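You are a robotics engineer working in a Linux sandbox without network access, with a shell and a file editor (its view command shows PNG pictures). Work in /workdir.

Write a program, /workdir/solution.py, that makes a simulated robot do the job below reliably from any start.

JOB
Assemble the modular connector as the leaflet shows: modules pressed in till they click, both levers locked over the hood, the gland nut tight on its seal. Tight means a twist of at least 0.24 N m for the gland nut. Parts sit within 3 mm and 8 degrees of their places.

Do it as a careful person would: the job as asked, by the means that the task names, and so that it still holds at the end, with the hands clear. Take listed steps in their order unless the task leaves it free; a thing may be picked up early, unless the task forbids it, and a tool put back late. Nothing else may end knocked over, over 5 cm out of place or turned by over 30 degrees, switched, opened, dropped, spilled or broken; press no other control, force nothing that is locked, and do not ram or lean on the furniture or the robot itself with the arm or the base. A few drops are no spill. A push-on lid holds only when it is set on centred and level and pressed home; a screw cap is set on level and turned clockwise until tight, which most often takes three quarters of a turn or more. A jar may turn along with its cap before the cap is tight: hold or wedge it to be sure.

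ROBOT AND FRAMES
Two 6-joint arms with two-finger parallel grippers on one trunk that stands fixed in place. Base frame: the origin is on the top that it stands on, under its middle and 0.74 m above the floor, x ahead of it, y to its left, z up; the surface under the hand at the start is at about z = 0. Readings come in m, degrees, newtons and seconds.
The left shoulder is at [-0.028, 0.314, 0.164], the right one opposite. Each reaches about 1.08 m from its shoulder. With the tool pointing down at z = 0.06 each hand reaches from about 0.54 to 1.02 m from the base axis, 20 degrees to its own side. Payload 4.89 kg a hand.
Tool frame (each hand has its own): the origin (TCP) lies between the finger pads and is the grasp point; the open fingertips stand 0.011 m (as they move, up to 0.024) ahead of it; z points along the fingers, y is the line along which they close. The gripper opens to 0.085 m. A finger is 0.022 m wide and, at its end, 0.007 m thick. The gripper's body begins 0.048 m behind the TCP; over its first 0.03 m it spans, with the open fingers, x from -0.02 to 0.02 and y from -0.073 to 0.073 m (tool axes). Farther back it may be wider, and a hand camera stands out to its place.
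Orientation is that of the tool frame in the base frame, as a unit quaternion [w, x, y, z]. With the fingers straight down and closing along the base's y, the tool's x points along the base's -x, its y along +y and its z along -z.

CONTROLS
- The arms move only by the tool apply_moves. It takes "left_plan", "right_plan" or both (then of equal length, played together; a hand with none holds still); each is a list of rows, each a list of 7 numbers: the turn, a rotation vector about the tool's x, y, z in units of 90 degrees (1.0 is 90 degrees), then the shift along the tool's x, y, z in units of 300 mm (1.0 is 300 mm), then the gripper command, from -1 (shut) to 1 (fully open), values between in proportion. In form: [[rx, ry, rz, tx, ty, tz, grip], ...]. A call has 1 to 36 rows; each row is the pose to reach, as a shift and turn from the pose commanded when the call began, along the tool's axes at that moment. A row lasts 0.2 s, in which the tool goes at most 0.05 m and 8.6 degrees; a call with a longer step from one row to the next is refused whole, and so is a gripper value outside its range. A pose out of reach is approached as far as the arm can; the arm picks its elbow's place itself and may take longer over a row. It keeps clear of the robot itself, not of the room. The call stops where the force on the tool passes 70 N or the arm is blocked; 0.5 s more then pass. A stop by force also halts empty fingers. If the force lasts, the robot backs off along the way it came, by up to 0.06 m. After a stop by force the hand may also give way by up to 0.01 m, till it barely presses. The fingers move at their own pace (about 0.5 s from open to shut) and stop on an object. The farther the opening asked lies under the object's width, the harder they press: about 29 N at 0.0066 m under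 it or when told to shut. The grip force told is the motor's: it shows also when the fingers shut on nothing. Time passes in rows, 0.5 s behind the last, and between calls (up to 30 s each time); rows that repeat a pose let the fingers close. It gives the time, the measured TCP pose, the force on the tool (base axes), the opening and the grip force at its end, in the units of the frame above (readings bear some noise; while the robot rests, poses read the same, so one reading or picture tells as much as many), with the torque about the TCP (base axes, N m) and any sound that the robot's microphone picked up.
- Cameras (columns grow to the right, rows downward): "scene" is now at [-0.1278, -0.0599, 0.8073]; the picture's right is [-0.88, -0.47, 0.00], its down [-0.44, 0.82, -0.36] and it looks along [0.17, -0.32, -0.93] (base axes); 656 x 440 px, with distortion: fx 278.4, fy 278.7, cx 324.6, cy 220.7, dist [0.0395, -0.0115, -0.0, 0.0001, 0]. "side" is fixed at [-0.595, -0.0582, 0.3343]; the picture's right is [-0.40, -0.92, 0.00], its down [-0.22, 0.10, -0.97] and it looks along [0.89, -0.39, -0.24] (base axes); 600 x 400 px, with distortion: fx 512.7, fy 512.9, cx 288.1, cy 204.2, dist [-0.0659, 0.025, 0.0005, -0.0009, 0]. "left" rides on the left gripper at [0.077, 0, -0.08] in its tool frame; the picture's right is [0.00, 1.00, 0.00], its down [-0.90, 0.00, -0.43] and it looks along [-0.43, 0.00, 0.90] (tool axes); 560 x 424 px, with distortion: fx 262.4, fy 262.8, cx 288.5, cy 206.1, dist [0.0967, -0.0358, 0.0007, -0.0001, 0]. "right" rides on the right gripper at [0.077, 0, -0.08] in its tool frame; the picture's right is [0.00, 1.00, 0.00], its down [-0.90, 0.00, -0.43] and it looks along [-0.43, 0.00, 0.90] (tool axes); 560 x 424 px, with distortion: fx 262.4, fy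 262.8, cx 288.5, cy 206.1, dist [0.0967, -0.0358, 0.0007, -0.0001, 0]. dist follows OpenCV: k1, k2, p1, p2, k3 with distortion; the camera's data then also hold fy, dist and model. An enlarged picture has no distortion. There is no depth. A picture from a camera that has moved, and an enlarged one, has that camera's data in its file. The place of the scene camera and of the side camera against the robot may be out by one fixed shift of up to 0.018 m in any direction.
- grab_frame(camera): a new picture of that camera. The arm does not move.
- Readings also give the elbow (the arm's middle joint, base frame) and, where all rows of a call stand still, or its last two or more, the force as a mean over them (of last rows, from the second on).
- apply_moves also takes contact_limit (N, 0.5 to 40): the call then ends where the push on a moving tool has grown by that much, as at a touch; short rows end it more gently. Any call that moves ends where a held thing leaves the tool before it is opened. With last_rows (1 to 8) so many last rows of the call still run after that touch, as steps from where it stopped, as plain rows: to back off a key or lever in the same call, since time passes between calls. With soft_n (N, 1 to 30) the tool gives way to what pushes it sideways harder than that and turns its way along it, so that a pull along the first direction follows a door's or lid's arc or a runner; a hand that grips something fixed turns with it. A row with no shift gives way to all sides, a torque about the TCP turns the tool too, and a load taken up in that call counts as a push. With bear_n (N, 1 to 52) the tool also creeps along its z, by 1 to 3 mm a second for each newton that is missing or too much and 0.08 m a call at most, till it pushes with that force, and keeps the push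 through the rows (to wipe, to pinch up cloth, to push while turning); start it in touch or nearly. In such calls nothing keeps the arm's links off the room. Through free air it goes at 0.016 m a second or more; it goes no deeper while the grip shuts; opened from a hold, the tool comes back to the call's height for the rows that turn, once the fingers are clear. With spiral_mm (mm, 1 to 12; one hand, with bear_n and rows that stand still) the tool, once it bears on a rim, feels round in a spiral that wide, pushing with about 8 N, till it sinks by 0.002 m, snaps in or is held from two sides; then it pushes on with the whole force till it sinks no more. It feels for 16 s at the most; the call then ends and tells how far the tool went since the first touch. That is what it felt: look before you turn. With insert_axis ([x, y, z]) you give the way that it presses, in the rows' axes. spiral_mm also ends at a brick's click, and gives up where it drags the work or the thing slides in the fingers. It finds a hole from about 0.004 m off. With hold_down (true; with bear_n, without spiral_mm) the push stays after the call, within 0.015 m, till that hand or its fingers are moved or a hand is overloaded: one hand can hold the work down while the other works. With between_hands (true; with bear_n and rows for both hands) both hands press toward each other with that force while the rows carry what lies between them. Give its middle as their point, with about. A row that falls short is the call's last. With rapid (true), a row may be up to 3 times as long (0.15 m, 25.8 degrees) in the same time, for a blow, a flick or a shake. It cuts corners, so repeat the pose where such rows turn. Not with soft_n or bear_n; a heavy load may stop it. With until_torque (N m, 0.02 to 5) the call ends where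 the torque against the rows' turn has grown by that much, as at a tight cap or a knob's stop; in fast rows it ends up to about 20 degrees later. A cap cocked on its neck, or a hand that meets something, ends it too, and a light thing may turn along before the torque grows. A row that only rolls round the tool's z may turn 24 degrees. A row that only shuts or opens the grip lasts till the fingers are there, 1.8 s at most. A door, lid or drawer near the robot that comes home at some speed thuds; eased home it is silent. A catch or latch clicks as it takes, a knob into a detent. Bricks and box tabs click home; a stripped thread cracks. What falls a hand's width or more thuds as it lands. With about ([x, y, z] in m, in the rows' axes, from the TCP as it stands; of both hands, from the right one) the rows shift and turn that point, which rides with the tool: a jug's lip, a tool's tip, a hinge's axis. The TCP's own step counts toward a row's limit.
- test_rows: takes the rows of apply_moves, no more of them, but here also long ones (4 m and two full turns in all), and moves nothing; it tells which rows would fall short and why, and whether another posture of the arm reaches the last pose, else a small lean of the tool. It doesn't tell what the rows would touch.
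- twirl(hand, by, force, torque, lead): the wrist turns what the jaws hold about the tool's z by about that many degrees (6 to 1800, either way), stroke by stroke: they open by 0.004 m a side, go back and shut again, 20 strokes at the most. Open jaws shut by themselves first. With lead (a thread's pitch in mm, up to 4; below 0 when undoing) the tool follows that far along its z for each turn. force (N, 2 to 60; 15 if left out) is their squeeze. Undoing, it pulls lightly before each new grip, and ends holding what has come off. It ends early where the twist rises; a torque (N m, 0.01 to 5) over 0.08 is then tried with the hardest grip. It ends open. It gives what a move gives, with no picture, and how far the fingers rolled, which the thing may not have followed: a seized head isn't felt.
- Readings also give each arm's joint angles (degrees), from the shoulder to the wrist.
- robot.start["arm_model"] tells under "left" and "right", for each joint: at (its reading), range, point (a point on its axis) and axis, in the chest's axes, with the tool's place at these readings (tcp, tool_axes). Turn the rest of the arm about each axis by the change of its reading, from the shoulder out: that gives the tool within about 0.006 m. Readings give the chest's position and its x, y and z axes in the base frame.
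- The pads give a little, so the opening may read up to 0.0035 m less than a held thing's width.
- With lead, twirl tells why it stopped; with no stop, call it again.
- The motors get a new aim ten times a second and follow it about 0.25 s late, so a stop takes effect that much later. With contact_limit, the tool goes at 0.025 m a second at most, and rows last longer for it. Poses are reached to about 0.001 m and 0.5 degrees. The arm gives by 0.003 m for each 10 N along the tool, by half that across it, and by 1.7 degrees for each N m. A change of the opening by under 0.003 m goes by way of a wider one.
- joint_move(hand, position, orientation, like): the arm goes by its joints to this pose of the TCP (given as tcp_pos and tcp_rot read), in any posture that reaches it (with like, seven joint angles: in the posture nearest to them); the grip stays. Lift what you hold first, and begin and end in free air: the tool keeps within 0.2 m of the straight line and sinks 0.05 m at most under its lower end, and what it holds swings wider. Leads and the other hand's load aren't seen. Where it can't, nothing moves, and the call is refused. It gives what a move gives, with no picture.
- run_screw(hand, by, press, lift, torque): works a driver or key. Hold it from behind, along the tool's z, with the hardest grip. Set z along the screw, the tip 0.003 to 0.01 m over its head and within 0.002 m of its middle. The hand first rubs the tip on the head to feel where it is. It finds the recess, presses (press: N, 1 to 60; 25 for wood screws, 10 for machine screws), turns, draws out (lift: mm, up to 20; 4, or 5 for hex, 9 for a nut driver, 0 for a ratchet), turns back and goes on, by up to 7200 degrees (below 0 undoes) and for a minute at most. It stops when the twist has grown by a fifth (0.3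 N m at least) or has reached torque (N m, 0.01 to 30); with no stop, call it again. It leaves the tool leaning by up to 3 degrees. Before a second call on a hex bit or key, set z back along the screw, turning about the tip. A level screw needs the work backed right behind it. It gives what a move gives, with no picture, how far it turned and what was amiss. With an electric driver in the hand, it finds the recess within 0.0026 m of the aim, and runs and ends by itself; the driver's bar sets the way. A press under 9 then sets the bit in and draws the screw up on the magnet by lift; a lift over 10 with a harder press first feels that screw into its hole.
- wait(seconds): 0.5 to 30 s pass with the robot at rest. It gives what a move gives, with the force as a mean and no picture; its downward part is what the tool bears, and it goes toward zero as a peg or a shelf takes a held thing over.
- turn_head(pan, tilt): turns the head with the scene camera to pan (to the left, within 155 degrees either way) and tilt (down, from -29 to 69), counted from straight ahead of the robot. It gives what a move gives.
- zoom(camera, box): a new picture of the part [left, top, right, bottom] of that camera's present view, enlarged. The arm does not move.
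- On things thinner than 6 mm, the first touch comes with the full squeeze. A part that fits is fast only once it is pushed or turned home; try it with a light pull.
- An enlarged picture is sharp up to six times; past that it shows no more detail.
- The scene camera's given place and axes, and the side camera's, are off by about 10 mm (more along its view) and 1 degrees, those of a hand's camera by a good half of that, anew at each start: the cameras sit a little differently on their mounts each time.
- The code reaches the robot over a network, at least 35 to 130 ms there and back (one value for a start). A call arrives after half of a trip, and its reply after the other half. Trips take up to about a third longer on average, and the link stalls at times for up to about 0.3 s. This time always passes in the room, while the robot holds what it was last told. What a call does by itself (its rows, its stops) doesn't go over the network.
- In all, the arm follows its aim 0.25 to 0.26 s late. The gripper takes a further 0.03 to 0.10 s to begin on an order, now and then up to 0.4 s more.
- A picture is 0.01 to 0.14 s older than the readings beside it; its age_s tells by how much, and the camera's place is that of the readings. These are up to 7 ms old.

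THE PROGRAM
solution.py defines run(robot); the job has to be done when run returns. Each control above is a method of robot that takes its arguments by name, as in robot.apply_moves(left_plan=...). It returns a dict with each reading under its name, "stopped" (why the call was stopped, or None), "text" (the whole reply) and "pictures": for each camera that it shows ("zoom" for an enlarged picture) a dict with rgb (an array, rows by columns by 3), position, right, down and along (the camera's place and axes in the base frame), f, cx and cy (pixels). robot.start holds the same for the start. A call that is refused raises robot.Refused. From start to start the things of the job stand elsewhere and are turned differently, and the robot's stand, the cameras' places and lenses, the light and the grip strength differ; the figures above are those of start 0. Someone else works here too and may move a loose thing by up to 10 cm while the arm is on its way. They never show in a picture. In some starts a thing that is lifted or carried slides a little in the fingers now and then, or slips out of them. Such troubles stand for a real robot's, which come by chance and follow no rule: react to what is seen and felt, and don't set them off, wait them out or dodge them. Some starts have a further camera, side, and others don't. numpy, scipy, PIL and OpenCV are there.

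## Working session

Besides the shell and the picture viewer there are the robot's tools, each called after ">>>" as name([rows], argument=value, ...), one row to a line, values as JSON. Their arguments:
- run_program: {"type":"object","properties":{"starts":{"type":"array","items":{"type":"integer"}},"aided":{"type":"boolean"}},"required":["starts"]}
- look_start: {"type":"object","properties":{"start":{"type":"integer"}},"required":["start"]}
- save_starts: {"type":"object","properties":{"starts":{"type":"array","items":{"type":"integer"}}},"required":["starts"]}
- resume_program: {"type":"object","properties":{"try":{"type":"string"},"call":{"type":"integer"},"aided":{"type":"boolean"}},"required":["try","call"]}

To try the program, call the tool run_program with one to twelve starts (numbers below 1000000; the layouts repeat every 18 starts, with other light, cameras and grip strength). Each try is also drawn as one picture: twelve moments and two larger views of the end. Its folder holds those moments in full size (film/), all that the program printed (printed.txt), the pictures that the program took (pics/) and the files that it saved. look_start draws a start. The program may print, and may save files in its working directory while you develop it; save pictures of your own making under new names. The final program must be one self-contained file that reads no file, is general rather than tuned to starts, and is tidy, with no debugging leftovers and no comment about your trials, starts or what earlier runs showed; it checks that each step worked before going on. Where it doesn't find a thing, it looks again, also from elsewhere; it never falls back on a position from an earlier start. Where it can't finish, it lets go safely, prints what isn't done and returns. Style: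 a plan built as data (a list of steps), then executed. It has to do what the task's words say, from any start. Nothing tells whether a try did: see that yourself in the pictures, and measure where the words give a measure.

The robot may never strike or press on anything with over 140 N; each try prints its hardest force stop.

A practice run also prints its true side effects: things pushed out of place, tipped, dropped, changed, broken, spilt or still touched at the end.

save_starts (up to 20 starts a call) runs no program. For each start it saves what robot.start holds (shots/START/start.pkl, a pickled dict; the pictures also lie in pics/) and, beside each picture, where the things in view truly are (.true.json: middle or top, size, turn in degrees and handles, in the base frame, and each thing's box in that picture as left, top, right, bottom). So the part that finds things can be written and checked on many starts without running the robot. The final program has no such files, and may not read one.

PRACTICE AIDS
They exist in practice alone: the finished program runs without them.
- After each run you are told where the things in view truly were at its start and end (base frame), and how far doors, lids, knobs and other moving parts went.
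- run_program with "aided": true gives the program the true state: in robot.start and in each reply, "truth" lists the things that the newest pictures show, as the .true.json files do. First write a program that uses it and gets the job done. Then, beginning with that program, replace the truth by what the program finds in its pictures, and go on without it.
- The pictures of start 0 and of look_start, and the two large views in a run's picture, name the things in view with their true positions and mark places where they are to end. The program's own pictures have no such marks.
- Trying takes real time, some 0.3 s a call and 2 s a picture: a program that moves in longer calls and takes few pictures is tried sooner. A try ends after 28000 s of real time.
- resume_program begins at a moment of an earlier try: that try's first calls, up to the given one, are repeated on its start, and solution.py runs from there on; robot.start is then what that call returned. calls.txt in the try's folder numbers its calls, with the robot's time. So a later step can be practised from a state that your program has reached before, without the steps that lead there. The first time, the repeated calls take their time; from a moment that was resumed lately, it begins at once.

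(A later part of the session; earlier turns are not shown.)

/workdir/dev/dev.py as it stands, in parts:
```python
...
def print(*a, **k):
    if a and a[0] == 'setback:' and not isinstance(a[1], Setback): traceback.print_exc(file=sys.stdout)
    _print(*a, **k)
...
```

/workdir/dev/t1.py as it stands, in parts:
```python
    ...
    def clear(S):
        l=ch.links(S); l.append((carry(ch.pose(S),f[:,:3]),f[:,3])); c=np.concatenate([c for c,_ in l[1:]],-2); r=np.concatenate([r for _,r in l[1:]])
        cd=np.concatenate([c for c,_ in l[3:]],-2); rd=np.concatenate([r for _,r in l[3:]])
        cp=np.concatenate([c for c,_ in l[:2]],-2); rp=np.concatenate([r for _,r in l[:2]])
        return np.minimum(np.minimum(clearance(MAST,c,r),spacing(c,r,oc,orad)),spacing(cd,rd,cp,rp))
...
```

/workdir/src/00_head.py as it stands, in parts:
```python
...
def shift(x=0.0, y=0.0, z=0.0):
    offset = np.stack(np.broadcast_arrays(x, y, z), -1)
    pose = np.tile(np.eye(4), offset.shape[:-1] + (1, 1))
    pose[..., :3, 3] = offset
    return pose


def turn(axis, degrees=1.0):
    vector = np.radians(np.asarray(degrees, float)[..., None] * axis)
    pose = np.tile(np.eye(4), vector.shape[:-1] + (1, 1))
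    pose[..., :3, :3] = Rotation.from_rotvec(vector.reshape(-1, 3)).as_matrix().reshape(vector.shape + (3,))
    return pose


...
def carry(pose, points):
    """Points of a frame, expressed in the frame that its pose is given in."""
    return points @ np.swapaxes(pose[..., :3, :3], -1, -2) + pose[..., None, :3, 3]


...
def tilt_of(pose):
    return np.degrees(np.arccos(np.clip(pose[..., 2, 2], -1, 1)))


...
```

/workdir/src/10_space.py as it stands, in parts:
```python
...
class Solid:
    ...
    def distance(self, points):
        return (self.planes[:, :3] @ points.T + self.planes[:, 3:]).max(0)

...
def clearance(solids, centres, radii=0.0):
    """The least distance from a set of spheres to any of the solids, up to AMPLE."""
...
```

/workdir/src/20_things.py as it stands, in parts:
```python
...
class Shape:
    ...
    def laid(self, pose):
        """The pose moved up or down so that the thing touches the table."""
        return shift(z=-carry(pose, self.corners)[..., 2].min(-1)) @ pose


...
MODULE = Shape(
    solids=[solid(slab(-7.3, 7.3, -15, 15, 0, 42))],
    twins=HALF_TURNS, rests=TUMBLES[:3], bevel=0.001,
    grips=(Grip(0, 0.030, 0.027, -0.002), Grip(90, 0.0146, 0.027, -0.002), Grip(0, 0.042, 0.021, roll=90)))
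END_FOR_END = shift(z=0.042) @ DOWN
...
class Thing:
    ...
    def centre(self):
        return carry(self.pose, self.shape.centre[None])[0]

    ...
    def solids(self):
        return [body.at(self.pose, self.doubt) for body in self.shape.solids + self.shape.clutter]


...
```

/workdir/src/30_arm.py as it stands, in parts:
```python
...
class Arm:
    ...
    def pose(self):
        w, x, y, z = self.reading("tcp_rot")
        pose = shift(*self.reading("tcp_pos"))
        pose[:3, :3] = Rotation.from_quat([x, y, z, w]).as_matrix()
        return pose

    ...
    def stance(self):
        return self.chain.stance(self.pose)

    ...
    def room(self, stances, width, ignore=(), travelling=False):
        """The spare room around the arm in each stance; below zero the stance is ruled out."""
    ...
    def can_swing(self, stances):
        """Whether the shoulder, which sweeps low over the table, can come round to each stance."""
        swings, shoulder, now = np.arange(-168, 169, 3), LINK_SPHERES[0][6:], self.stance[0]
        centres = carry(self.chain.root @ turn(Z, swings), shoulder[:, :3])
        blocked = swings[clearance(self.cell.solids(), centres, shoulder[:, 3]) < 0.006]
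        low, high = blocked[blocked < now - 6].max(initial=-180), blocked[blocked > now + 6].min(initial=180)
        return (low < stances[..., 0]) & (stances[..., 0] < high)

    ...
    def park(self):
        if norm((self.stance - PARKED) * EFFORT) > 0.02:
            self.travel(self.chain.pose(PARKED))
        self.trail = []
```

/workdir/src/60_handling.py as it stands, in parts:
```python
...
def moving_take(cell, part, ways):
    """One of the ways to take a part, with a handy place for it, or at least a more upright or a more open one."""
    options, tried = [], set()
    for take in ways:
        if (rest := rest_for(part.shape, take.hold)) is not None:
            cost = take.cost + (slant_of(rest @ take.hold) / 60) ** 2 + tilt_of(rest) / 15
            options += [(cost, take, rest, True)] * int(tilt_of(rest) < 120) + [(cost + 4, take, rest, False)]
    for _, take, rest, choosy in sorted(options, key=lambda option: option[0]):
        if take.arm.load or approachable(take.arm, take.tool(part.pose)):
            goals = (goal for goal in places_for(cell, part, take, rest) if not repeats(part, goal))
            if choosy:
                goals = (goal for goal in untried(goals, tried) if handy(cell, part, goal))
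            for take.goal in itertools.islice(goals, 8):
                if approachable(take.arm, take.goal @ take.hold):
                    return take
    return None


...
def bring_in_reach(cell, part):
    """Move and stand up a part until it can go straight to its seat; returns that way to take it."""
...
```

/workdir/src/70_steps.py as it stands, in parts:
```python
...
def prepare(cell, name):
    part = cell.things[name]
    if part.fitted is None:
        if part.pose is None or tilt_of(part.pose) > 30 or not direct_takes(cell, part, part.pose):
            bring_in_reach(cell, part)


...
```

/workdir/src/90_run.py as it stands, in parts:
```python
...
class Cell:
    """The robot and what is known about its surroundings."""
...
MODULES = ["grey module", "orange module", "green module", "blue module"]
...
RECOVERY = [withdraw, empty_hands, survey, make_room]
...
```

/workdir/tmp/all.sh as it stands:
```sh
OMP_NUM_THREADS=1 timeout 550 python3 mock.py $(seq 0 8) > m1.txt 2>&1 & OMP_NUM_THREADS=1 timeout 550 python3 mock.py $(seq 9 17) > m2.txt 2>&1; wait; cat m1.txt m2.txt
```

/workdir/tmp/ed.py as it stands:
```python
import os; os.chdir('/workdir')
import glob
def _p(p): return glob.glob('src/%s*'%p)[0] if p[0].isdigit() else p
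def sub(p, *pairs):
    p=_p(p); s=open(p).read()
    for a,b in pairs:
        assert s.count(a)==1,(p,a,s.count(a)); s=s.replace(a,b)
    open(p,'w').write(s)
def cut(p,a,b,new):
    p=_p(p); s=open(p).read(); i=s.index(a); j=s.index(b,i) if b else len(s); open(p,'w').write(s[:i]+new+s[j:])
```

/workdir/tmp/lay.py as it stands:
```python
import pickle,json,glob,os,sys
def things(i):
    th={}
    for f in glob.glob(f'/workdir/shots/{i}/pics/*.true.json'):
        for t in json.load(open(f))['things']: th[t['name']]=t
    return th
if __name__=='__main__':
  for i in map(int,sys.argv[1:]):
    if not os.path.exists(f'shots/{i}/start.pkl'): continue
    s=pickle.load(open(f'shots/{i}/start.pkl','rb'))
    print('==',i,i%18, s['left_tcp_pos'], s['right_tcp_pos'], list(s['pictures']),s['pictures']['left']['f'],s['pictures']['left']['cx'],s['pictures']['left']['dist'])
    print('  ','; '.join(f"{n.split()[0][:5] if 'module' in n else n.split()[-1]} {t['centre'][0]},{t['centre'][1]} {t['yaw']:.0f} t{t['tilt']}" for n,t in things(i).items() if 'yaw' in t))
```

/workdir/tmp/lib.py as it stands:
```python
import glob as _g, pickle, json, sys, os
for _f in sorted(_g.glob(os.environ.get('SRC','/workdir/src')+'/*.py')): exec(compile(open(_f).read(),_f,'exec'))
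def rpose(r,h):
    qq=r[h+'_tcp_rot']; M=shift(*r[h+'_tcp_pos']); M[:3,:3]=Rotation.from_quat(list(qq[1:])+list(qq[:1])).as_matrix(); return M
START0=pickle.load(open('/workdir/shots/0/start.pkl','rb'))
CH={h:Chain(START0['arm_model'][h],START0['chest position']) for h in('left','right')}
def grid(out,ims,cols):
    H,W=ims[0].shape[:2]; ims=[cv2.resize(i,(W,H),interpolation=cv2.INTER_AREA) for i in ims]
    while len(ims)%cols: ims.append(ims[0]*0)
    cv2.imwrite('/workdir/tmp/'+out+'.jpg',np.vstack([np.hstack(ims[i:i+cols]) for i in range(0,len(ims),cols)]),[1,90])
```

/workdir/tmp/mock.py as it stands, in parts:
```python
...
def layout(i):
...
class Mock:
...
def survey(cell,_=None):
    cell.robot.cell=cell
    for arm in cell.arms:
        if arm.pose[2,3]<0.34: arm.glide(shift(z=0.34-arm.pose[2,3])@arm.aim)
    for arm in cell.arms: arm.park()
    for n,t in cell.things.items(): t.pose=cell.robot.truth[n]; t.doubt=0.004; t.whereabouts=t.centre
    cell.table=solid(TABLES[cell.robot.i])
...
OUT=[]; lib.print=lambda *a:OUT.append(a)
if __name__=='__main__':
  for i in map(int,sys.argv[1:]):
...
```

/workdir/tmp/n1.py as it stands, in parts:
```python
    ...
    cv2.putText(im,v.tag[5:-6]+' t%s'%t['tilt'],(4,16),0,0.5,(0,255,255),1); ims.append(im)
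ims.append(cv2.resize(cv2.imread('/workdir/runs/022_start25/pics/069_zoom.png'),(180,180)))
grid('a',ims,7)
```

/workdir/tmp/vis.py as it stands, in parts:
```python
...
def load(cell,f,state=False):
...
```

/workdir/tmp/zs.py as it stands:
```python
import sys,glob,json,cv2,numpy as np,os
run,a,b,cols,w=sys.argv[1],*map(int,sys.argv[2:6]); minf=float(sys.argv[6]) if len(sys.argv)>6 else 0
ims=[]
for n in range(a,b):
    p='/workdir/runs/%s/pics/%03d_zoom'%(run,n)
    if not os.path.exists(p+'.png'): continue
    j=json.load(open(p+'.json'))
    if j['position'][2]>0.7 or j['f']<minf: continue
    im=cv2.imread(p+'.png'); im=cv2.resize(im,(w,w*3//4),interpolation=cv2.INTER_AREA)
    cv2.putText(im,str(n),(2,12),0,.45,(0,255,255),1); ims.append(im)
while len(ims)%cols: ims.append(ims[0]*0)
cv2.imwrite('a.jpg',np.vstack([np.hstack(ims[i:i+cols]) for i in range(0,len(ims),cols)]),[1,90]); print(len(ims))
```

```bash
cd /workdir/tmp; python3 - <<'E'
from ed import *
sub('60',("+ tilt_of(rest) / 15","+ tilt_of(rest) / 8"))
E
cat > fz10.py <<'E'
from mock import *
def make(seed):
    d=np.random.default_rng(seed+5000); i=int(d.integers(18)); T=layout(i); name=[MODULES[int(d.integers(4))],'hood','seal','nut'][seed%4]
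    m=Mock(i,T); c=Cell(m); survey(c); p=c.things[name]; sh=p.shape
    order=MODULES+['hood','seal','nut']
    for n in order[:order.index(name)]: prepare(c,n)
    for a in sorted(c.arms,key=lambda a:a.stance[0]): a.park()
    m.picks.clear()
    for t in c.things.values(): t.doubt=0.004
    rests=list(sh.rests)+([END_FOR_END] if sh is MODULE else []); k=int(d.integers(1,len(rests)))
    while True:
        xy=p.centre[:2]+d.normal(0,0.07,2)
        P=shift(*xy)@turn(Z,d.uniform(0,360))@sh.laid(rests[k]@shift(*-sh.centre))
        pts=carry(P,np.vstack([sh.corners,sh.edges.points,sh.centre])); cl=clearance(c.solids([p])+c.feet,pts)
        if cl>0 and c.table.distance(pts).max()<0: break
    T[name]=p.pose=P; p.whereabouts=p.centre
    near=min([(clearance(o.solids(),pts),o.name) for o in c.things.values() if o is not p]+[(clearance(c.feet,pts),'feet')])
    return c,p,m,'%d L%d %s k%d %s %.0f'%(seed,i,name[:5],k,near[1][:5],near[0]*1e3)
def one(seed):
    c,p,m,tag=make(seed); t=time.time()
    try: bring_in_reach(c,p); r='ok'
    except Setback as e: r='FAIL '+str(e)
    print(tag,r,'n=%d'%len(m.picks),' '.join(x[:4]+x[x.index('@'):] for x in m.picks),'%.0fs'%(time.time()-t),flush=True)
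if __name__=='__main__':
    for s in map(int,sys.argv[1:]): one(s)
E
export OMP_NUM_THREADS=1; timeout 570 python3 fz10.py $(seq 0 59) > f10a.txt 2>&1 & timeout 570 python3 fz10.py $(seq 60 119) > f10b.txt 2>&1; wait; cat f10a.txt f10b.txt | grep -o 'n=[0-9]*' | sort | uniq -c; grep -h 'FAIL\|n=[4-9]\|Error' f10a.txt f10b.txt | cut -c1-170
```

```text
     13 n=0
     41 n=1
     59 n=2
      5 n=3
      2 n=4
24 L0 green k2 feet 6 FAIL there is no way to move the green module n=0  1s
32 L16 green k1 feet 9 FAIL there is no way to move the green module n=1 r:nu@10 2s
33 L17 hood k1 feet 36 FAIL there is no way to move the hood n=0  0s
46 L6 seal k1 housi 14 FAIL there is no way to move the seal n=0  3s
55 L10 nut k2 orang 37 FAIL the left arm has no free way n=2 l:nu@40 l:nu@40 8s
72 L9 blue  k2 feet 22 FAIL the right arm has no free way n=2 r:bl@20 r:bl@40 7s
87 L3 nut k1 leafl 7 ok n=4 r:ho@0 r:ho@0 l:nu@30 r:nu@40 9s
91 L3 nut k2 housi 1 ok n=4 r:nu@20 r:nu@50 l:nu@0 l:nu@40 28s
115 L16 nut k1 feet 0 FAIL there is no way to move the nut n=0  1s
```

```bash
cd /workdir/tmp; cat > fz11.py <<'E'
from fz10 import *
import traceback
np.set_printoptions(suppress=True,precision=3,linewidth=170)
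for s in map(int,sys.argv[1:]):
    c,p,m,tag=make(s); print(tag,p.centre)
    try: bring_in_reach(c,p)
    except Setback as e:
        tb=traceback.extract_tb(e.__traceback__); print([f.name for f in tb])
        f=e.__traceback__
        while f.tb_next: f=f.tb_next
        L=f.tb_frame.f_locals; a=L['self']; g=a.chain.stance(L['goal'])
        print(' at',a.stance,a.pose[:3,3],'goal',g,'swing ok',a.can_swing(g),'room',a.room(np.array([a.stance,g]),a.width,travelling=True),'w',a.width,'part',p.pose is not None and p.centre)
        print(' trail',a.room(np.array(a.trail[::-1]),a.width,travelling=True))
        print(np.array(a.trail[::-1][:4]))
        for k in range(3):
            try:
                for r in RECOVERY: r(c)
                bring_in_reach(c,p); print(' recovered',m.picks); break
            except Setback as e: print(' again',e)
E
OMP_NUM_THREADS=1 timeout 550 python3 fz11.py 55 72
```

```text
55 L10 nut k2 orang 37 [0.023 0.182 0.011]
['<module>', 'bring_in_reach', 'move', 'set_down', 'travel']
 at [147.587   0.41    0.133  21.235 -34.73  124.297] [-0.224  0.235  0.112] goal [80.356  0.676  0.102 26.425 44.128 54.484] swing ok True room [0.003 0.01 ] w 0.034599999999999985 part False
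 trail [0.01  0.013 0.009 0.013 0.019 0.019 0.003]
[[126.556   0.356   0.161  21.635 -23.292  74.497]
 [ 73.988   0.296   0.353   0.      0.     31.819]
 [ 73.988   0.296   0.103  40.611  32.142  31.819]
 [ 73.988   0.296   0.353   0.      0.     31.819]]
 recovered ['l:nut@40', 'l:nut@40']
72 L9 blue  k2 feet 22 [ 0.084 -0.037  0.015]
['<module>', 'bring_in_reach', 'move', 'set_down', 'travel']
 at [151.525   0.421   0.141  23.689 -33.224 128.686] [-0.239 -0.259  0.12 ] goal [79.261  0.648  0.12  27.364 43.633 53.129] swing ok True room [0.003 0.009] w 0.014600000000000016 part False
 trail [ 0.006  0.002  0.028 -0.011  0.028  0.003]
[[98.908  0.258  0.237  7.462 18.609 67.684]
 [98.908  0.258  0.187  7.462 18.609 67.684]
 [49.145  0.318  0.237  0.     0.    81.818]
 [49.145  0.318  0.187  2.79  19.812 81.818]]
 recovered ['r:blue@20', 'r:blue@40']
```

```bash
cd /workdir/tmp; ls ../runs/037_start315/pics/*zoom.png | sed 's/.*\///' | sort -n | tail -22 | tr '\n' ' '; echo; ls ../runs/037_start313/pics/*zoom.png | sed 's/.*\///;s/_zoom.png//' | sort -n | tr '\n' ' '; python3 zs.py 037_start315 1025 1075 6 290; cp a.jpg b.jpg;  python3 zs.py 037_start313 215 262 6 290; python3 -c "
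import cv2,numpy as np
cv2.imwrite('a.jpg',np.vstack([cv2.imread('b.jpg'),cv2.imread('a.jpg')]))"
```

```text
1201_zoom.png 1202_zoom.png 1214_zoom.png 1216_zoom.png 1222_zoom.png 1223_zoom.png 1236_zoom.png 1238_zoom.png 1245_zoom.png 1246_zoom.png 1252_zoom.png 1260_zoom.png 1268_zoom.png 1276_zoom.png 1278_zoom.png 1284_zoom.png 1285_zoom.png 1292_zoom.png 1294_zoom.png 1296_zoom.png 1303_zoom.png 1304_zoom.png 
007 008 010 011 016 019 021 024 026 034 036 039 043 046 048 058 066 067 078 080 082 091 092 098 102 108 113 114 115 116 119 121 123 131 132 142 144 152 159 160 166 168 170 178 179 193 195 202 203 217 219 226 227 241 243 250 251 264 267 273 274 282 284 292 302 304 314 315 316 317 321 327 330 336 337 343 346 349 355 356 361 363 371 372 379 381 383 394 395 396 397 401 409 411 417 418 423 426 428 434 435 440 443 445 453 454 459 461 463 470 471 480 481 482 483 486 493 499 510 511 516 518 526 527 18
12
```

View /workdir/tmp/a.jpg

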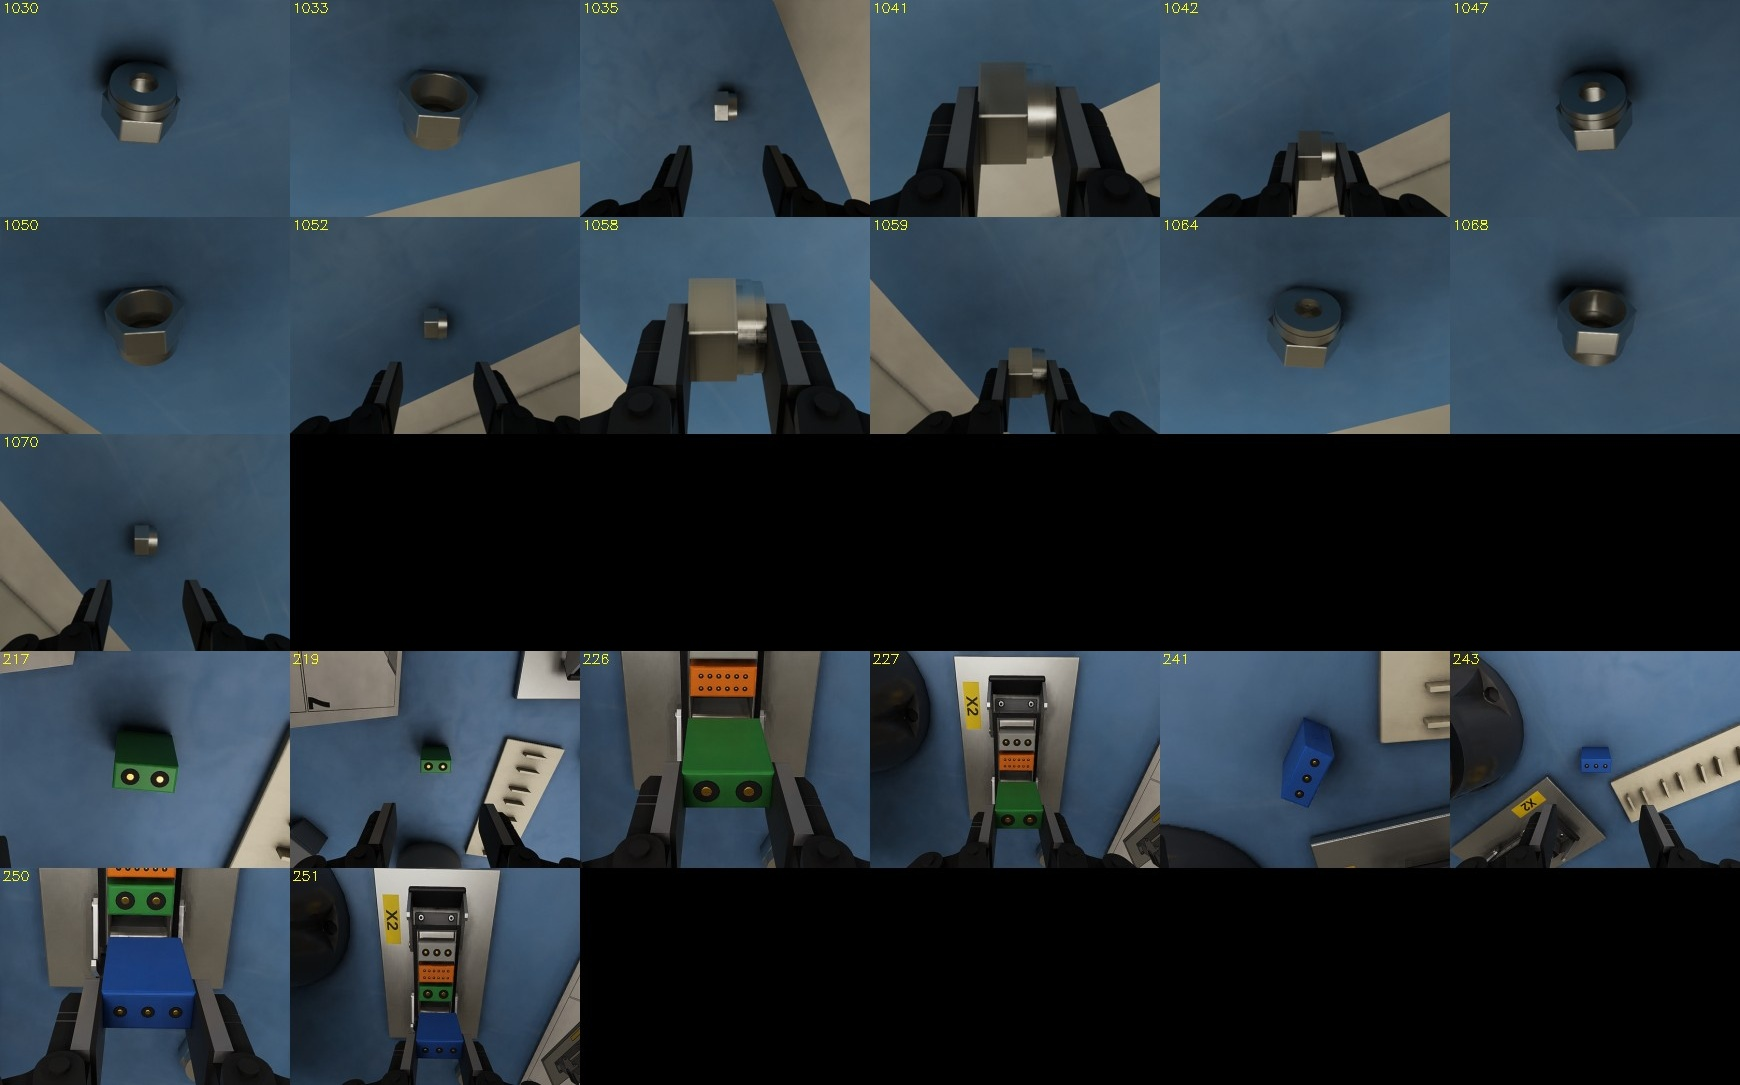

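```bash
cd /workdir/tmp; python3 zs.py 037_start315 1222 1247 6 290; cp a.jpg b.jpg;  python3 zs.py 037_start313 264 285 6 290; python3 -c "
import cv2,numpy as np
cv2.imwrite('a.jpg',np.vstack([cv2.imread('b.jpg'),cv2.imread('a.jpg')]))"; ls ../runs/037_start313/film
```

```text
6
6
00_0s.png
01_46s.png
02_98s.png
03_169s.png
04_246s.png
05_360s.png
06_499s.png
07_688s.png
08_910s.png
09_1130s.png
10_1327s.png
11_1528s.png
```

View /workdir/tmp/a.jpg

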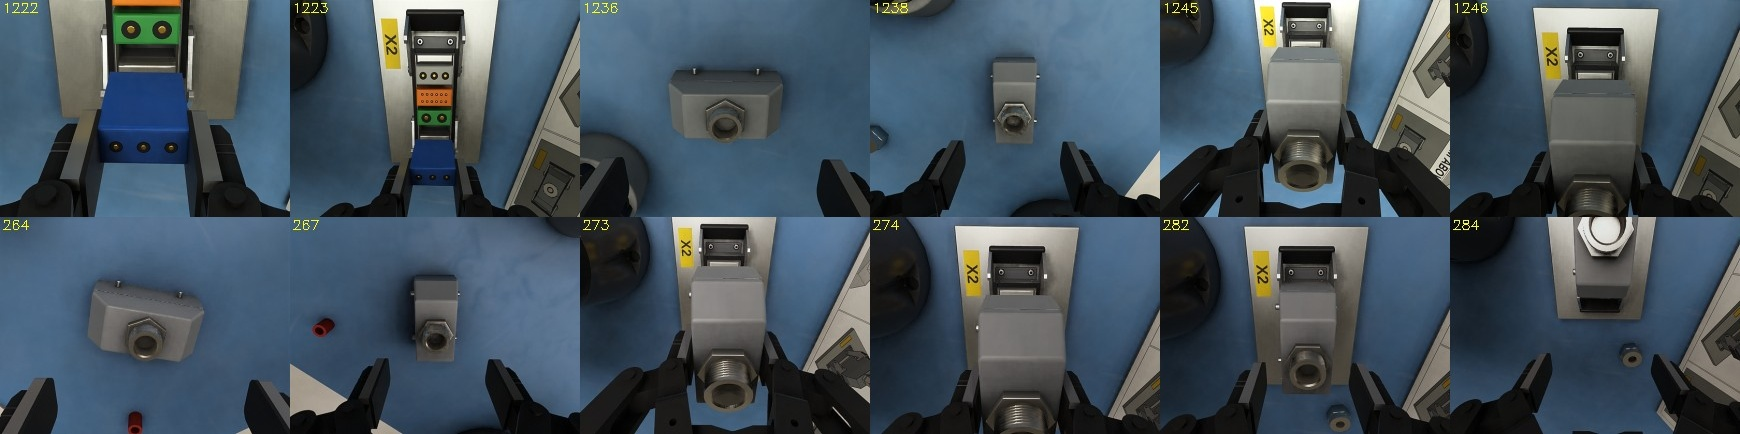

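```bash
cd /workdir; cat src/*.py > solution.py; python3 -m py_compile solution.py; awk 'length>120' solution.py; diff solution.py tmp/clean_036.py; cp solution.py tmp/clean_038.py; cd tmp; timeout 500 bash all.sh 2>&1 | cut -c1-8 | tr '\n' ' '
```

```text
1543c1543
<             cost = take.cost + (slant_of(rest @ take.hold) / 60) ** 2 + tilt_of(rest) / 8
---
>             cost = take.cost + (slant_of(rest @ take.hold) / 60) ** 2 + tilt_of(rest) / 15
0 [] cpu 1 [] cpu 2 [] cpu 3 [] cpu 4 [] cpu 5 [] cpu 6 [] cpu 7 [] cpu 8 [] cpu 9 [] cpu 10 [] cp 11 [] cp 12 [] cp 13 [] cp 14 [] cp 15 [] cp 16 [] cp 17 [] cp 
```

>>> run_program(starts=[400,401,402,403,404,405,406,407,408,423])

```text
start 400: the program ran to its end; ended at 828 s after 326 calls; force stops 0; side effects: none; picture: runs/038_start400/film.png
truly, at the start (base frame, m): connector housing middle [0.135, 0.238, 0.024], turned -134.0 degrees; connector hood middle [-0.073, 0.144, 0.037], turned 56.0 degrees; gland seal middle [0.086, 0.045, 0.011], turned 120.0 degrees; grey power module middle [0.217, 0.349, 0.021], turned -154.0 degrees; orange signal module middle [0.515, 0.418, 0.021], turned 127.0 degrees; green data module middle [0.288, 0.491, 0.021], turned -158.0 degrees; blue air module middle [0.281, 0.292, 0.021], turned -136.0 degrees; gland nut middle [0.21, 0.111, 0.011], turned 105.0 degrees; leaflet middle [0.466, 0.066, 0.133], turned -136.0 degrees; module board middle [0.311, 0.424, 0.009], turned -135.0 degrees; left locking lever middle [0.177, 0.281, 0.026], turned to 50.0 degrees (shut 0.0, open 50.0); right locking lever middle [0.094, 0.195, 0.026], turned to 50.0 degrees (shut 0.0, open 50.0)
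truly, at the end (base frame, m): connector housing middle [0.135, 0.238, 0.024], turned -134.0 degrees; connector hood middle [0.135, 0.237, 0.077], turned -134.0 degrees; gland seal middle [0.135, 0.238, 0.111], turned -145.0 degrees; grey power module middle [0.154, 0.257, 0.045], turned 46.0 degrees; orange signal module middle [0.142, 0.244, 0.045], turned -134.0 degrees; green data module middle [0.129, 0.231, 0.045], turned 46.0 degrees; blue air module middle [0.117, 0.218, 0.045], turned 46.0 degrees; gland nut middle [0.135, 0.237, 0.114], turned -129.0 degrees
truly, parts that move: left locking lever turns from 0 (shut) to 50 (open) degrees: 50 at the start, 0 to 50 on the way, 0 at the end; right locking lever turns from 0 (shut) to 50 (open) degrees: 50 at the start, -0 to 50 on the way, 0 at the end
done: all things found
done: room to work on the housing
done: grey module upright and within reach
done: orange module upright and within reach
done: green module upright and within reach
done: blue module upright and within reach
done: hood upright and within reach
done: seal upright and within reach
done: nut upright and within reach
done: grey module clicked into its slot
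done: orange module clicked into its slot
done: green module clicked into its slot
done: blue module clicked into its slot
done: hood on the housing
done: first lever locked
done: second lever locked
done: seal in the gland
done: gland nut tight
done: hands clear

start 401: the simulator could not run this start; take another

start 402: the program ran to its end; ended at 788 s after 308 calls; force stops 0; side effects: none; picture: runs/038_start402/film.png
truly, at the start (base frame, m): connector housing middle [0.16, 0.05, 0.024], turned 90.0 degrees; connector hood middle [0.086, 0.212, 0.037], turned -15.0 degrees; gland seal middle [0.074, 0.081, 0.011], turned -174.0 degrees; grey power module middle [0.268, 0.131, 0.021], turned 130.0 degrees; orange signal module middle [0.085, -0.266, 0.021], turned 105.0 degrees; green data module middle [-0.025, -0.157, 0.021], turned 144.0 degrees; blue air module middle [0.065, -0.061, 0.021], turned -139.0 degrees; gland nut middle [0.222, 0.222, 0.011], turned -132.0 degrees
truly, at the end (base frame, m): connector housing middle [0.16, 0.05, 0.024], turned 90.0 degrees; connector hood middle [0.16, 0.05, 0.077], turned 89.0 degrees; gland seal middle [0.16, 0.05, 0.111], turned 59.0 degrees; grey power module middle [0.16, 0.023, 0.045], turned 89.0 degrees; orange signal module middle [0.16, 0.041, 0.045], turned 90.0 degrees; green data module middle [0.16, 0.059, 0.045], turned -90.0 degrees; blue air module middle [0.16, 0.077, 0.045], turned 90.0 degrees; gland nut middle [0.16, 0.05, 0.114], turned 65.0 degrees
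truly, parts that move: right locking lever turns from 0 (shut) to 50 (open) degrees: 50 at the start, -0 to 50 on the way, 0 at the end; left locking lever turns from 0 (shut) to 50 (open) degrees: 50 at the start, -0 to 50 on the way, 0 at the end
done: all things found
done: room to work on the housing
done: grey module upright and within reach
done: orange module upright and within reach
done: green module upright and within reach
done: blue module upright and within reach
done: hood upright and within reach
done: seal upright and within reach
done: nut upright and within reach
done: grey module clicked into its slot
done: orange module clicked into its slot
done: green module clicked into its slot
done: blue module clicked into its slot
done: hood on the housing
done: first lever locked
done: second lever locked
done: seal in the gland
setback: the right arm was held up: the fingers did not close squarely on the nut
done: gland nut tight
done: hands clear

start 403: the program ran to its end; ended at 939 s after 363 calls; force stops 0; side effects: none; picture: runs/038_start403/film.png
truly, at the start (base frame, m): connector housing middle [0.2, -0.313, 0.024], turned -34.0 degrees; connector hood middle [0.22, -0.542, 0.037], turned 132.0 degrees; gland seal middle [0.214, -0.147, 0.011], turned -131.0 degrees; grey power module middle [-0.155, -0.239, 0.021], turned 106.0 degrees; orange signal module middle [0.231, -0.188, 0.021], turned 93.0 degrees; green data module middle [0.15, -0.111, 0.021], turned -35.0 degrees; gland nut middle [0.357, -0.357, 0.011], turned 33.0 degrees; leaflet middle [0.428, -0.17, 0.133], turned -42.0 degrees; right locking lever middle [0.249, -0.346, 0.026], turned to 50.0 degrees (shut 0.0, open 50.0); left locking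 lever middle [0.15, -0.279, 0.026], turned to 50.0 degrees (shut 0.0, open 50.0)
truly, at the end (base frame, m): connector housing middle [0.2, -0.313, 0.024], turned -34.0 degrees; connector hood middle [0.2, -0.313, 0.077], turned -35.0 degrees; gland seal middle [0.2, -0.313, 0.111], turned -166.0 degrees; grey power module middle [0.177, -0.298, 0.045], turned 145.0 degrees; orange signal module middle [0.192, -0.308, 0.045], turned 146.0 degrees; green data module middle [0.207, -0.318, 0.045], turned 146.0 degrees; gland nut middle [0.2, -0.313, 0.114], turned -2.0 degrees
truly, parts that move: right locking lever turns from 0 (shut) to 50 (open) degrees: 50 at the start, -0 to 50 on the way, 0 at the end; left locking lever turns from 0 (shut) to 50 (open) degrees: 50 at the start, -0 to 50 on the way, 0 at the end
done: all things found
done: room to work on the housing
done: grey module upright and within reach
done: orange module upright and within reach
done: green module upright and within reach
done: blue module upright and within reach
setback: the hood slipped out of the fingers
setback: the hood has swung round in the fingers
done: hood upright and within reach
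done: seal upright and within reach
done: nut upright and within reach
done: grey module clicked into its slot
done: orange module clicked into its slot
done: green module clicked into its slot
done: blue module clicked into its slot
done: hood on the housing
done: first lever locked
done: second lever locked
done: seal in the gland
done: gland nut tight
done: hands clear

start 404: the program ran to its end; ended at 575 s after 252 calls; force stops 0; side effects: none; picture: runs/038_start404/film.png
truly, at the start (base frame, m): connector housing middle [0.183, 0.045, 0.024], turned 99.0 degrees; connector hood middle [0.034, 0.1, 0.037], turned -18.0 degrees; gland seal middle [0.105, 0.183, 0.011], turned 37.0 degrees; grey power module middle [0.353, -0.053, 0.021], turned -133.0 degrees; orange signal module middle [0.366, -0.164, 0.021], turned 56.0 degrees; green data module middle [0.252, -0.287, 0.021], turned 89.0 degrees; blue air module middle [0.336, 0.003, 0.021], turned 167.0 degrees; gland nut middle [0.38, 0.243, 0.011], turned -173.0 degrees
truly, at the end (base frame, m): connector housing middle [0.183, 0.045, 0.024], turned 99.0 degrees; connector hood middle [0.183, 0.045, 0.077], turned -82.0 degrees; gland seal middle [0.183, 0.045, 0.111], turned -5.0 degrees; grey power module middle [0.187, 0.018, 0.045], turned 98.0 degrees; orange signal module middle [0.184, 0.036, 0.045], turned 99.0 degrees; green data module middle [0.182, 0.054, 0.045], turned 99.0 degrees; blue air module middle [0.179, 0.072, 0.045], turned 99.0 degrees; gland nut middle [0.183, 0.045, 0.114], turned -108.0 degrees
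truly, parts that move: right locking lever turns from 0 (shut) to 50 (open) degrees: 50 at the start, -0 to 50 on the way, 0 at the end; left locking lever turns from 0 (shut) to 50 (open) degrees: 50 at the start, -0 to 50 on the way, 0 at the end
done: all things found
done: room to work on the housing
done: grey module upright and within reach
done: orange module upright and within reach
done: green module upright and within reach
done: blue module upright and within reach
done: hood upright and within reach
done: seal upright and within reach
done: nut upright and within reach
done: grey module clicked into its slot
done: orange module clicked into its slot
done: green module clicked into its slot
done: blue module clicked into its slot
done: hood on the housing
done: first lever locked
done: second lever locked
done: seal in the gland
done: gland nut tight
done: hands clear

start 405: the program ran to its end; ended at 1089 s after 368 calls; force stops 0; side effects: none; picture: runs/038_start405/film.png
truly, at the start (base frame, m): connector housing middle [0.231, -0.313, 0.024], turned -36.0 degrees; connector hood middle [0.389, -0.468, 0.037], turned 25.0 degrees; gland seal middle [0.301, -0.428, 0.011], turned -150.0 degrees; grey power module middle [-0.045, -0.281, 0.021], turned 36.0 degrees; orange signal module middle [0.114, -0.111, 0.021], turned 1.0 degrees; green data module middle [-0.053, -0.355, 0.007], turned -51.0 degrees; blue air module middle [0.116, 0.007, 0.021], turned -31.0 degrees; gland nut middle [0.157, -0.523, 0.011], turned -15.0 degrees; leaflet middle [0.355, -0.117, 0.133], turned -43.0 degrees
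truly, at the end (base frame, m): connector housing middle [0.231, -0.313, 0.024], turned -36.0 degrees; connector hood middle [0.231, -0.313, 0.077], turned 144.0 degrees; gland seal middle [0.231, -0.313, 0.111], turned -162.0 degrees; grey power module middle [0.209, -0.297, 0.045], turned 145.0 degrees; orange signal module middle [0.223, -0.308, 0.045], turned -36.0 degrees; green data module middle [0.238, -0.319, 0.045], turned -36.0 degrees; gland nut middle [0.231, -0.313, 0.114], turned -96.0 degrees
truly, parts that move: right locking lever turns from 0 (shut) to 50 (open) degrees: 50 at the start, 0 to 50 on the way, 0 at the end; left locking lever turns from 0 (shut) to 50 (open) degrees: 50 at the start, -0 to 50 on the way, 0 at the end
done: all things found
done: room to work on the housing
done: grey module upright and within reach
done: orange module upright and within reach
done: green module upright and within reach
done: blue module upright and within reach
done: hood upright and within reach
done: seal upright and within reach
done: nut upright and within reach
done: grey module clicked into its slot
done: orange module clicked into its slot
done: green module clicked into its slot
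done: blue module clicked into its slot
done: hood on the housing
done: first lever locked
done: second lever locked
done: seal in the gland
done: gland nut tight
done: hands clear

start 406: the program ran to its end; ended at 2299 s after 705 calls; force stops 0; side effects: none; picture: runs/038_start406/film.png
truly, at the start (base frame, m): connector housing middle [0.199, 0.314, 0.024], turned -129.0 degrees; connector hood middle [0.228, 0.168, 0.037], turned -150.0 degrees; gland seal middle [0.202, 0.022, 0.011], turned -53.0 degrees; grey power module middle [0.26, 0.475, 0.021], turned -147.0 degrees; orange signal module middle [0.471, 0.468, 0.021], turned 12.0 degrees; green data module middle [0.565, 0.464, 0.021], turned 118.0 degrees; blue air module middle [0.388, 0.232, 0.021], turned 13.0 degrees; gland nut middle [-0.035, 0.249, 0.011], turned 173.0 degrees; leaflet middle [0.4, 0.03, 0.133], turned -136.0 degrees; module board middle [0.346, 0.46, 0.009], turned -135.0 degrees; left locking lever middle [0.237, 0.36, 0.026], turned to 50.0 degrees (shut 0.0, open 50.0); right locking lever middle [0.162, 0.268, 0.026], turned to 50.0 degrees (shut 0.0, open 50.0)
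truly, at the end (base frame, m): connector housing middle [0.199, 0.314, 0.024], turned -129.0 degrees; connector hood middle [0.199, 0.314, 0.077], turned -130.0 degrees; gland seal middle [0.199, 0.314, 0.111], turned 25.0 degrees; grey power module middle [0.216, 0.335, 0.045], turned 51.0 degrees; orange signal module middle [0.205, 0.321, 0.045], turned 51.0 degrees; green data module middle [0.193, 0.307, 0.045], turned 51.0 degrees; blue air module middle [0.182, 0.293, 0.045], turned 51.0 degrees; gland nut middle [0.199, 0.314, 0.114], turned 113.0 degrees
truly, parts that move: left locking lever turns from 0 (shut) to 50 (open) degrees: 50 at the start, -0 to 50 on the way, 0 at the end; right locking lever turns from 0 (shut) to 50 (open) degrees: 50 at the start, -0 to 50 on the way, 0 at the end
done: all things found
done: room to work on the housing
setback: the grey module slipped out of the fingers
done: grey module upright and within reach
setback: the orange module slipped out of the fingers
setback: not found: nut
setback: the orange module slipped out of the fingers
done: orange module upright and within reach
done: green module upright and within reach
done: blue module upright and within reach
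done: hood upright and within reach
done: seal upright and within reach
done: nut upright and within reach
setback: the grey module is not where it was
setback: the grey module is not where it was
setback: the grey module is not where it was
setback: the grey module is not where it was
setback: the grey module is not where it was
setback: the grey module is not where it was
done: grey module clicked into its slot
done: orange module clicked into its slot
done: green module clicked into its slot
done: blue module clicked into its slot
setback: the hood slipped out of the fingers
done: hood on the housing
done: first lever locked
done: second lever locked
done: seal in the gland
done: gland nut tight
done: hands clear

start 407: the program ran to its end; ended at 910 s after 336 calls; force stops 0; side effects: none; picture: runs/038_start407/film.png
truly, at the start (base frame, m): connector housing middle [0.205, 0.29, 0.024], turned -135.0 degrees; connector hood middle [0.123, 0.089, 0.037], turned -134.0 degrees; gland seal middle [0.354, 0.309, 0.011], turned 5.0 degrees; grey power module middle [0.345, 0.61, 0.021], turned -92.0 degrees; orange signal module middle [0.437, 0.421, 0.007], turned -47.0 degrees; green data module middle [0.069, 0.297, 0.007], turned -115.0 degrees; blue air module middle [0.231, 0.446, 0.021], turned 3.0 degrees; gland nut middle [0.247, 0.196, 0.011], turned 136.0 degrees; leaflet middle [0.414, 0.038, 0.133], turned -140.0 degrees; module board middle [0.361, 0.445, 0.009], turned -142.0 degrees; right locking lever middle [0.163, 0.248, 0.026], turned to 50.0 degrees (shut 0.0, open 50.0)
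truly, at the end (base frame, m): connector housing middle [0.205, 0.29, 0.024], turned -135.0 degrees; connector hood middle [0.205, 0.29, 0.077], turned -136.0 degrees; gland seal middle [0.205, 0.29, 0.111], turned -163.0 degrees; grey power module middle [0.224, 0.309, 0.045], turned 45.0 degrees; orange signal module middle [0.211, 0.296, 0.045], turned -135.0 degrees; green data module middle [0.199, 0.283, 0.045], turned 45.0 degrees; blue air module middle [0.186, 0.271, 0.045], turned -135.0 degrees; gland nut middle [0.205, 0.29, 0.114], turned 15.0 degrees
truly, parts that move: right locking lever turns from 0 (shut) to 50 (open) degrees: 50 at the start, -0 to 50 on the way, 0 at the end; left locking lever turns from 0 (shut) to 50 (open) degrees: 50 at the start, 0 to 50 on the way, 0 at the end
done: all things found
done: room to work on the housing
done: grey module upright and within reach
done: orange module upright and within reach
done: green module upright and within reach
done: blue module upright and within reach
done: hood upright and within reach
done: seal upright and within reach
done: nut upright and within reach
done: grey module clicked into its slot
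done: orange module clicked into its slot
done: green module clicked into its slot
done: blue module clicked into its slot
done: hood on the housing
done: first lever locked
done: second lever locked
done: seal in the gland
done: gland nut tight
done: hands clear

start 408: the program ran to its end; ended at 717 s after 305 calls; force stops 0; side effects: none; picture: runs/038_start408/film.png
truly, at the start (base frame, m): connector housing middle [0.159, 0.055, 0.024], turned 93.0 degrees; connector hood middle [0.024, 0.23, 0.037], turned -82.0 degrees; gland seal middle [0.283, 0.169, 0.011], turned -109.0 degrees; grey power module middle [0.07, -0.092, 0.021], turned 45.0 degrees; orange signal module middle [0.267, -0.165, 0.007], turned -166.0 degrees; green data module middle [0.366, -0.025, 0.021], turned -33.0 degrees; blue air module middle [0.179, -0.131, 0.029], turned 116.0 degrees; gland nut middle [0.27, -0.009, 0.011], turned 17.0 degrees
truly, at the end (base frame, m): connector housing middle [0.159, 0.055, 0.024], turned 93.0 degrees; connector hood middle [0.159, 0.055, 0.077], turned 92.0 degrees; gland seal middle [0.159, 0.055, 0.111], turned 21.0 degrees; grey power module middle [0.16, 0.028, 0.045], turned -87.0 degrees; orange signal module middle [0.159, 0.046, 0.045], turned -87.0 degrees; green data module middle [0.158, 0.064, 0.045], turned -86.0 degrees; blue air module middle [0.158, 0.082, 0.045], turned -87.0 degrees; gland nut middle [0.159, 0.055, 0.114], turned 6.0 degrees
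truly, parts that move: right locking lever turns from 0 (shut) to 50 (open) degrees: 50 at the start, -0 to 50 on the way, 0 at the end; left locking lever turns from 0 (shut) to 50 (open) degrees: 50 at the start, -0 to 50 on the way, 0 at the end
done: all things found
done: room to work on the housing
done: grey module upright and within reach
setback: the right arm was held up: the place for the orange module is not clear
setback: the orange module slipped out of the fingers
done: orange module upright and within reach
done: green module upright and within reach
done: blue module upright and within reach
done: hood upright and within reach
done: seal upright and within reach
done: nut upright and within reach
done: grey module clicked into its slot
done: orange module clicked into its slot
done: green module clicked into its slot
done: blue module clicked into its slot
done: hood on the housing
done: first lever locked
done: second lever locked
setback: the right arm was held up: the fingers did not close squarely on the seal
done: seal in the gland
done: gland nut tight
done: hands clear

start 423: the program ran to its end; ended at 1138 s after 400 calls; force stops 0; side effects: none; picture: runs/038_start423/film.png
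truly, at the start (base frame, m): connector housing middle [0.231, -0.313, 0.024], turned -36.0 degrees; connector hood middle [0.389, -0.468, 0.037], turned 25.0 degrees; gland seal middle [0.301, -0.428, 0.011], turned -150.0 degrees; grey power module middle [-0.045, -0.281, 0.021], turned 36.0 degrees; orange signal module middle [0.114, -0.111, 0.021], turned 1.0 degrees; green data module middle [-0.053, -0.355, 0.007], turned -51.0 degrees; blue air module middle [0.116, 0.007, 0.021], turned -31.0 degrees; gland nut middle [0.157, -0.523, 0.011], turned -15.0 degrees; leaflet middle [0.355, -0.117, 0.133], turned -43.0 degrees; right locking lever middle [0.279, -0.348, 0.026], turned to 50.0 degrees (shut 0.0, open 50.0)
truly, at the end (base frame, m): connector housing middle [0.231, -0.313, 0.024], turned -36.0 degrees; connector hood middle [0.231, -0.313, 0.077], turned -36.0 degrees; gland seal middle [0.231, -0.313, 0.111], turned -161.0 degrees; orange signal module middle [0.223, -0.308, 0.045], turned 144.0 degrees; blue air module middle [0.253, -0.329, 0.045], turned -36.0 degrees; gland nut middle [0.231, -0.313, 0.114], turned -94.0 degrees
truly, parts that move: right locking lever turns from 0 (shut) to 50 (open) degrees: 50 at the start, 0 to 50 on the way, 0 at the end; left locking lever turns from 0 (shut) to 50 (open) degrees: 50 at the start, -0 to 50 on the way, 0 at the end
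done: all things found
done: room to work on the housing
done: grey module upright and within reach
done: orange module upright and within reach
done: green module upright and within reach
done: blue module upright and within reach
done: hood upright and within reach
done: seal upright and within reach
done: nut upright and within reach
done: grey module clicked into its slot
done: orange module clicked into its slot
done: green module clicked into its slot
setback: the blue module slipped out of the fingers
setback: the blue module slipped out of the fingers
done: blue module clicked into its slot
done: hood on the housing
done: first lever locked
done: second lever locked
done: seal in the gland
done: gland nut tight
done: hands clear
```

```bash
cd /workdir/tmp; grep turn_head ../runs/038_start406/calls.txt | cut -d' ' -f1 | tr '\n' ' '; python3 - <<'E'
import glob,json
r=[]
for p in sorted(glob.glob('/workdir/runs/038_start406/pics/*zoom.json')):
    if json.load(open(p))['position'][2]>0.7: r.append(p.split('/')[-1][:3])
print(r[::4])
E
python3 zs.py 038_start406 385 445 7 240
```

```text
4 54 85 232 255 333 348 364 384 406 425 573 ['007', '076', '113', '281', '305', '387', '403', '419', '440', '463', '483', '634']
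14
```

View /workdir/tmp/a.jpg

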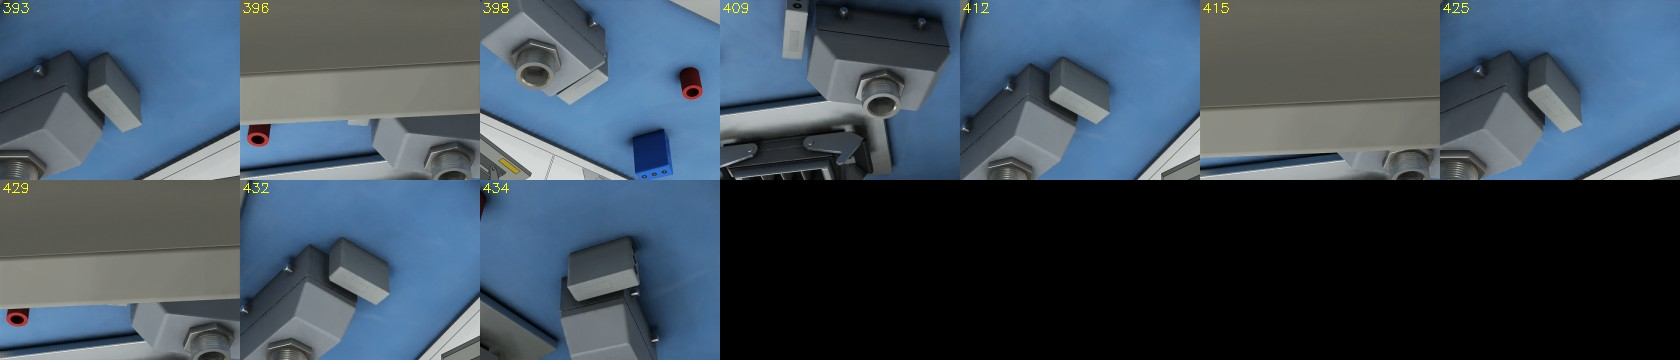

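```bash
cd /workdir/tmp; python3 zs.py 038_start406 76 305 11 150; python3 - <<'E'
import cv2,numpy as np,glob,json
a=cv2.imread('a.jpg'); R='/workdir/runs/038_start406/pics/'
S=[p for p in sorted(glob.glob(R+'*zoom.json')) if json.load(open(p))['position'][2]>0.7]
row=np.hstack([cv2.resize(cv2.imread(S[4*k][:-4]+'png'),(412,276),interpolation=cv2.INTER_AREA) for k in range(4)])
row2=np.hstack([cv2.resize(cv2.imread(S[4*k+1][:-4]+'png'),(412,276),interpolation=cv2.INTER_AREA)[:150] for k in range(4)])
cv2.imwrite('a.jpg',np.vstack([a[:,:1648],row,row2]))
E
```

```text
44
```

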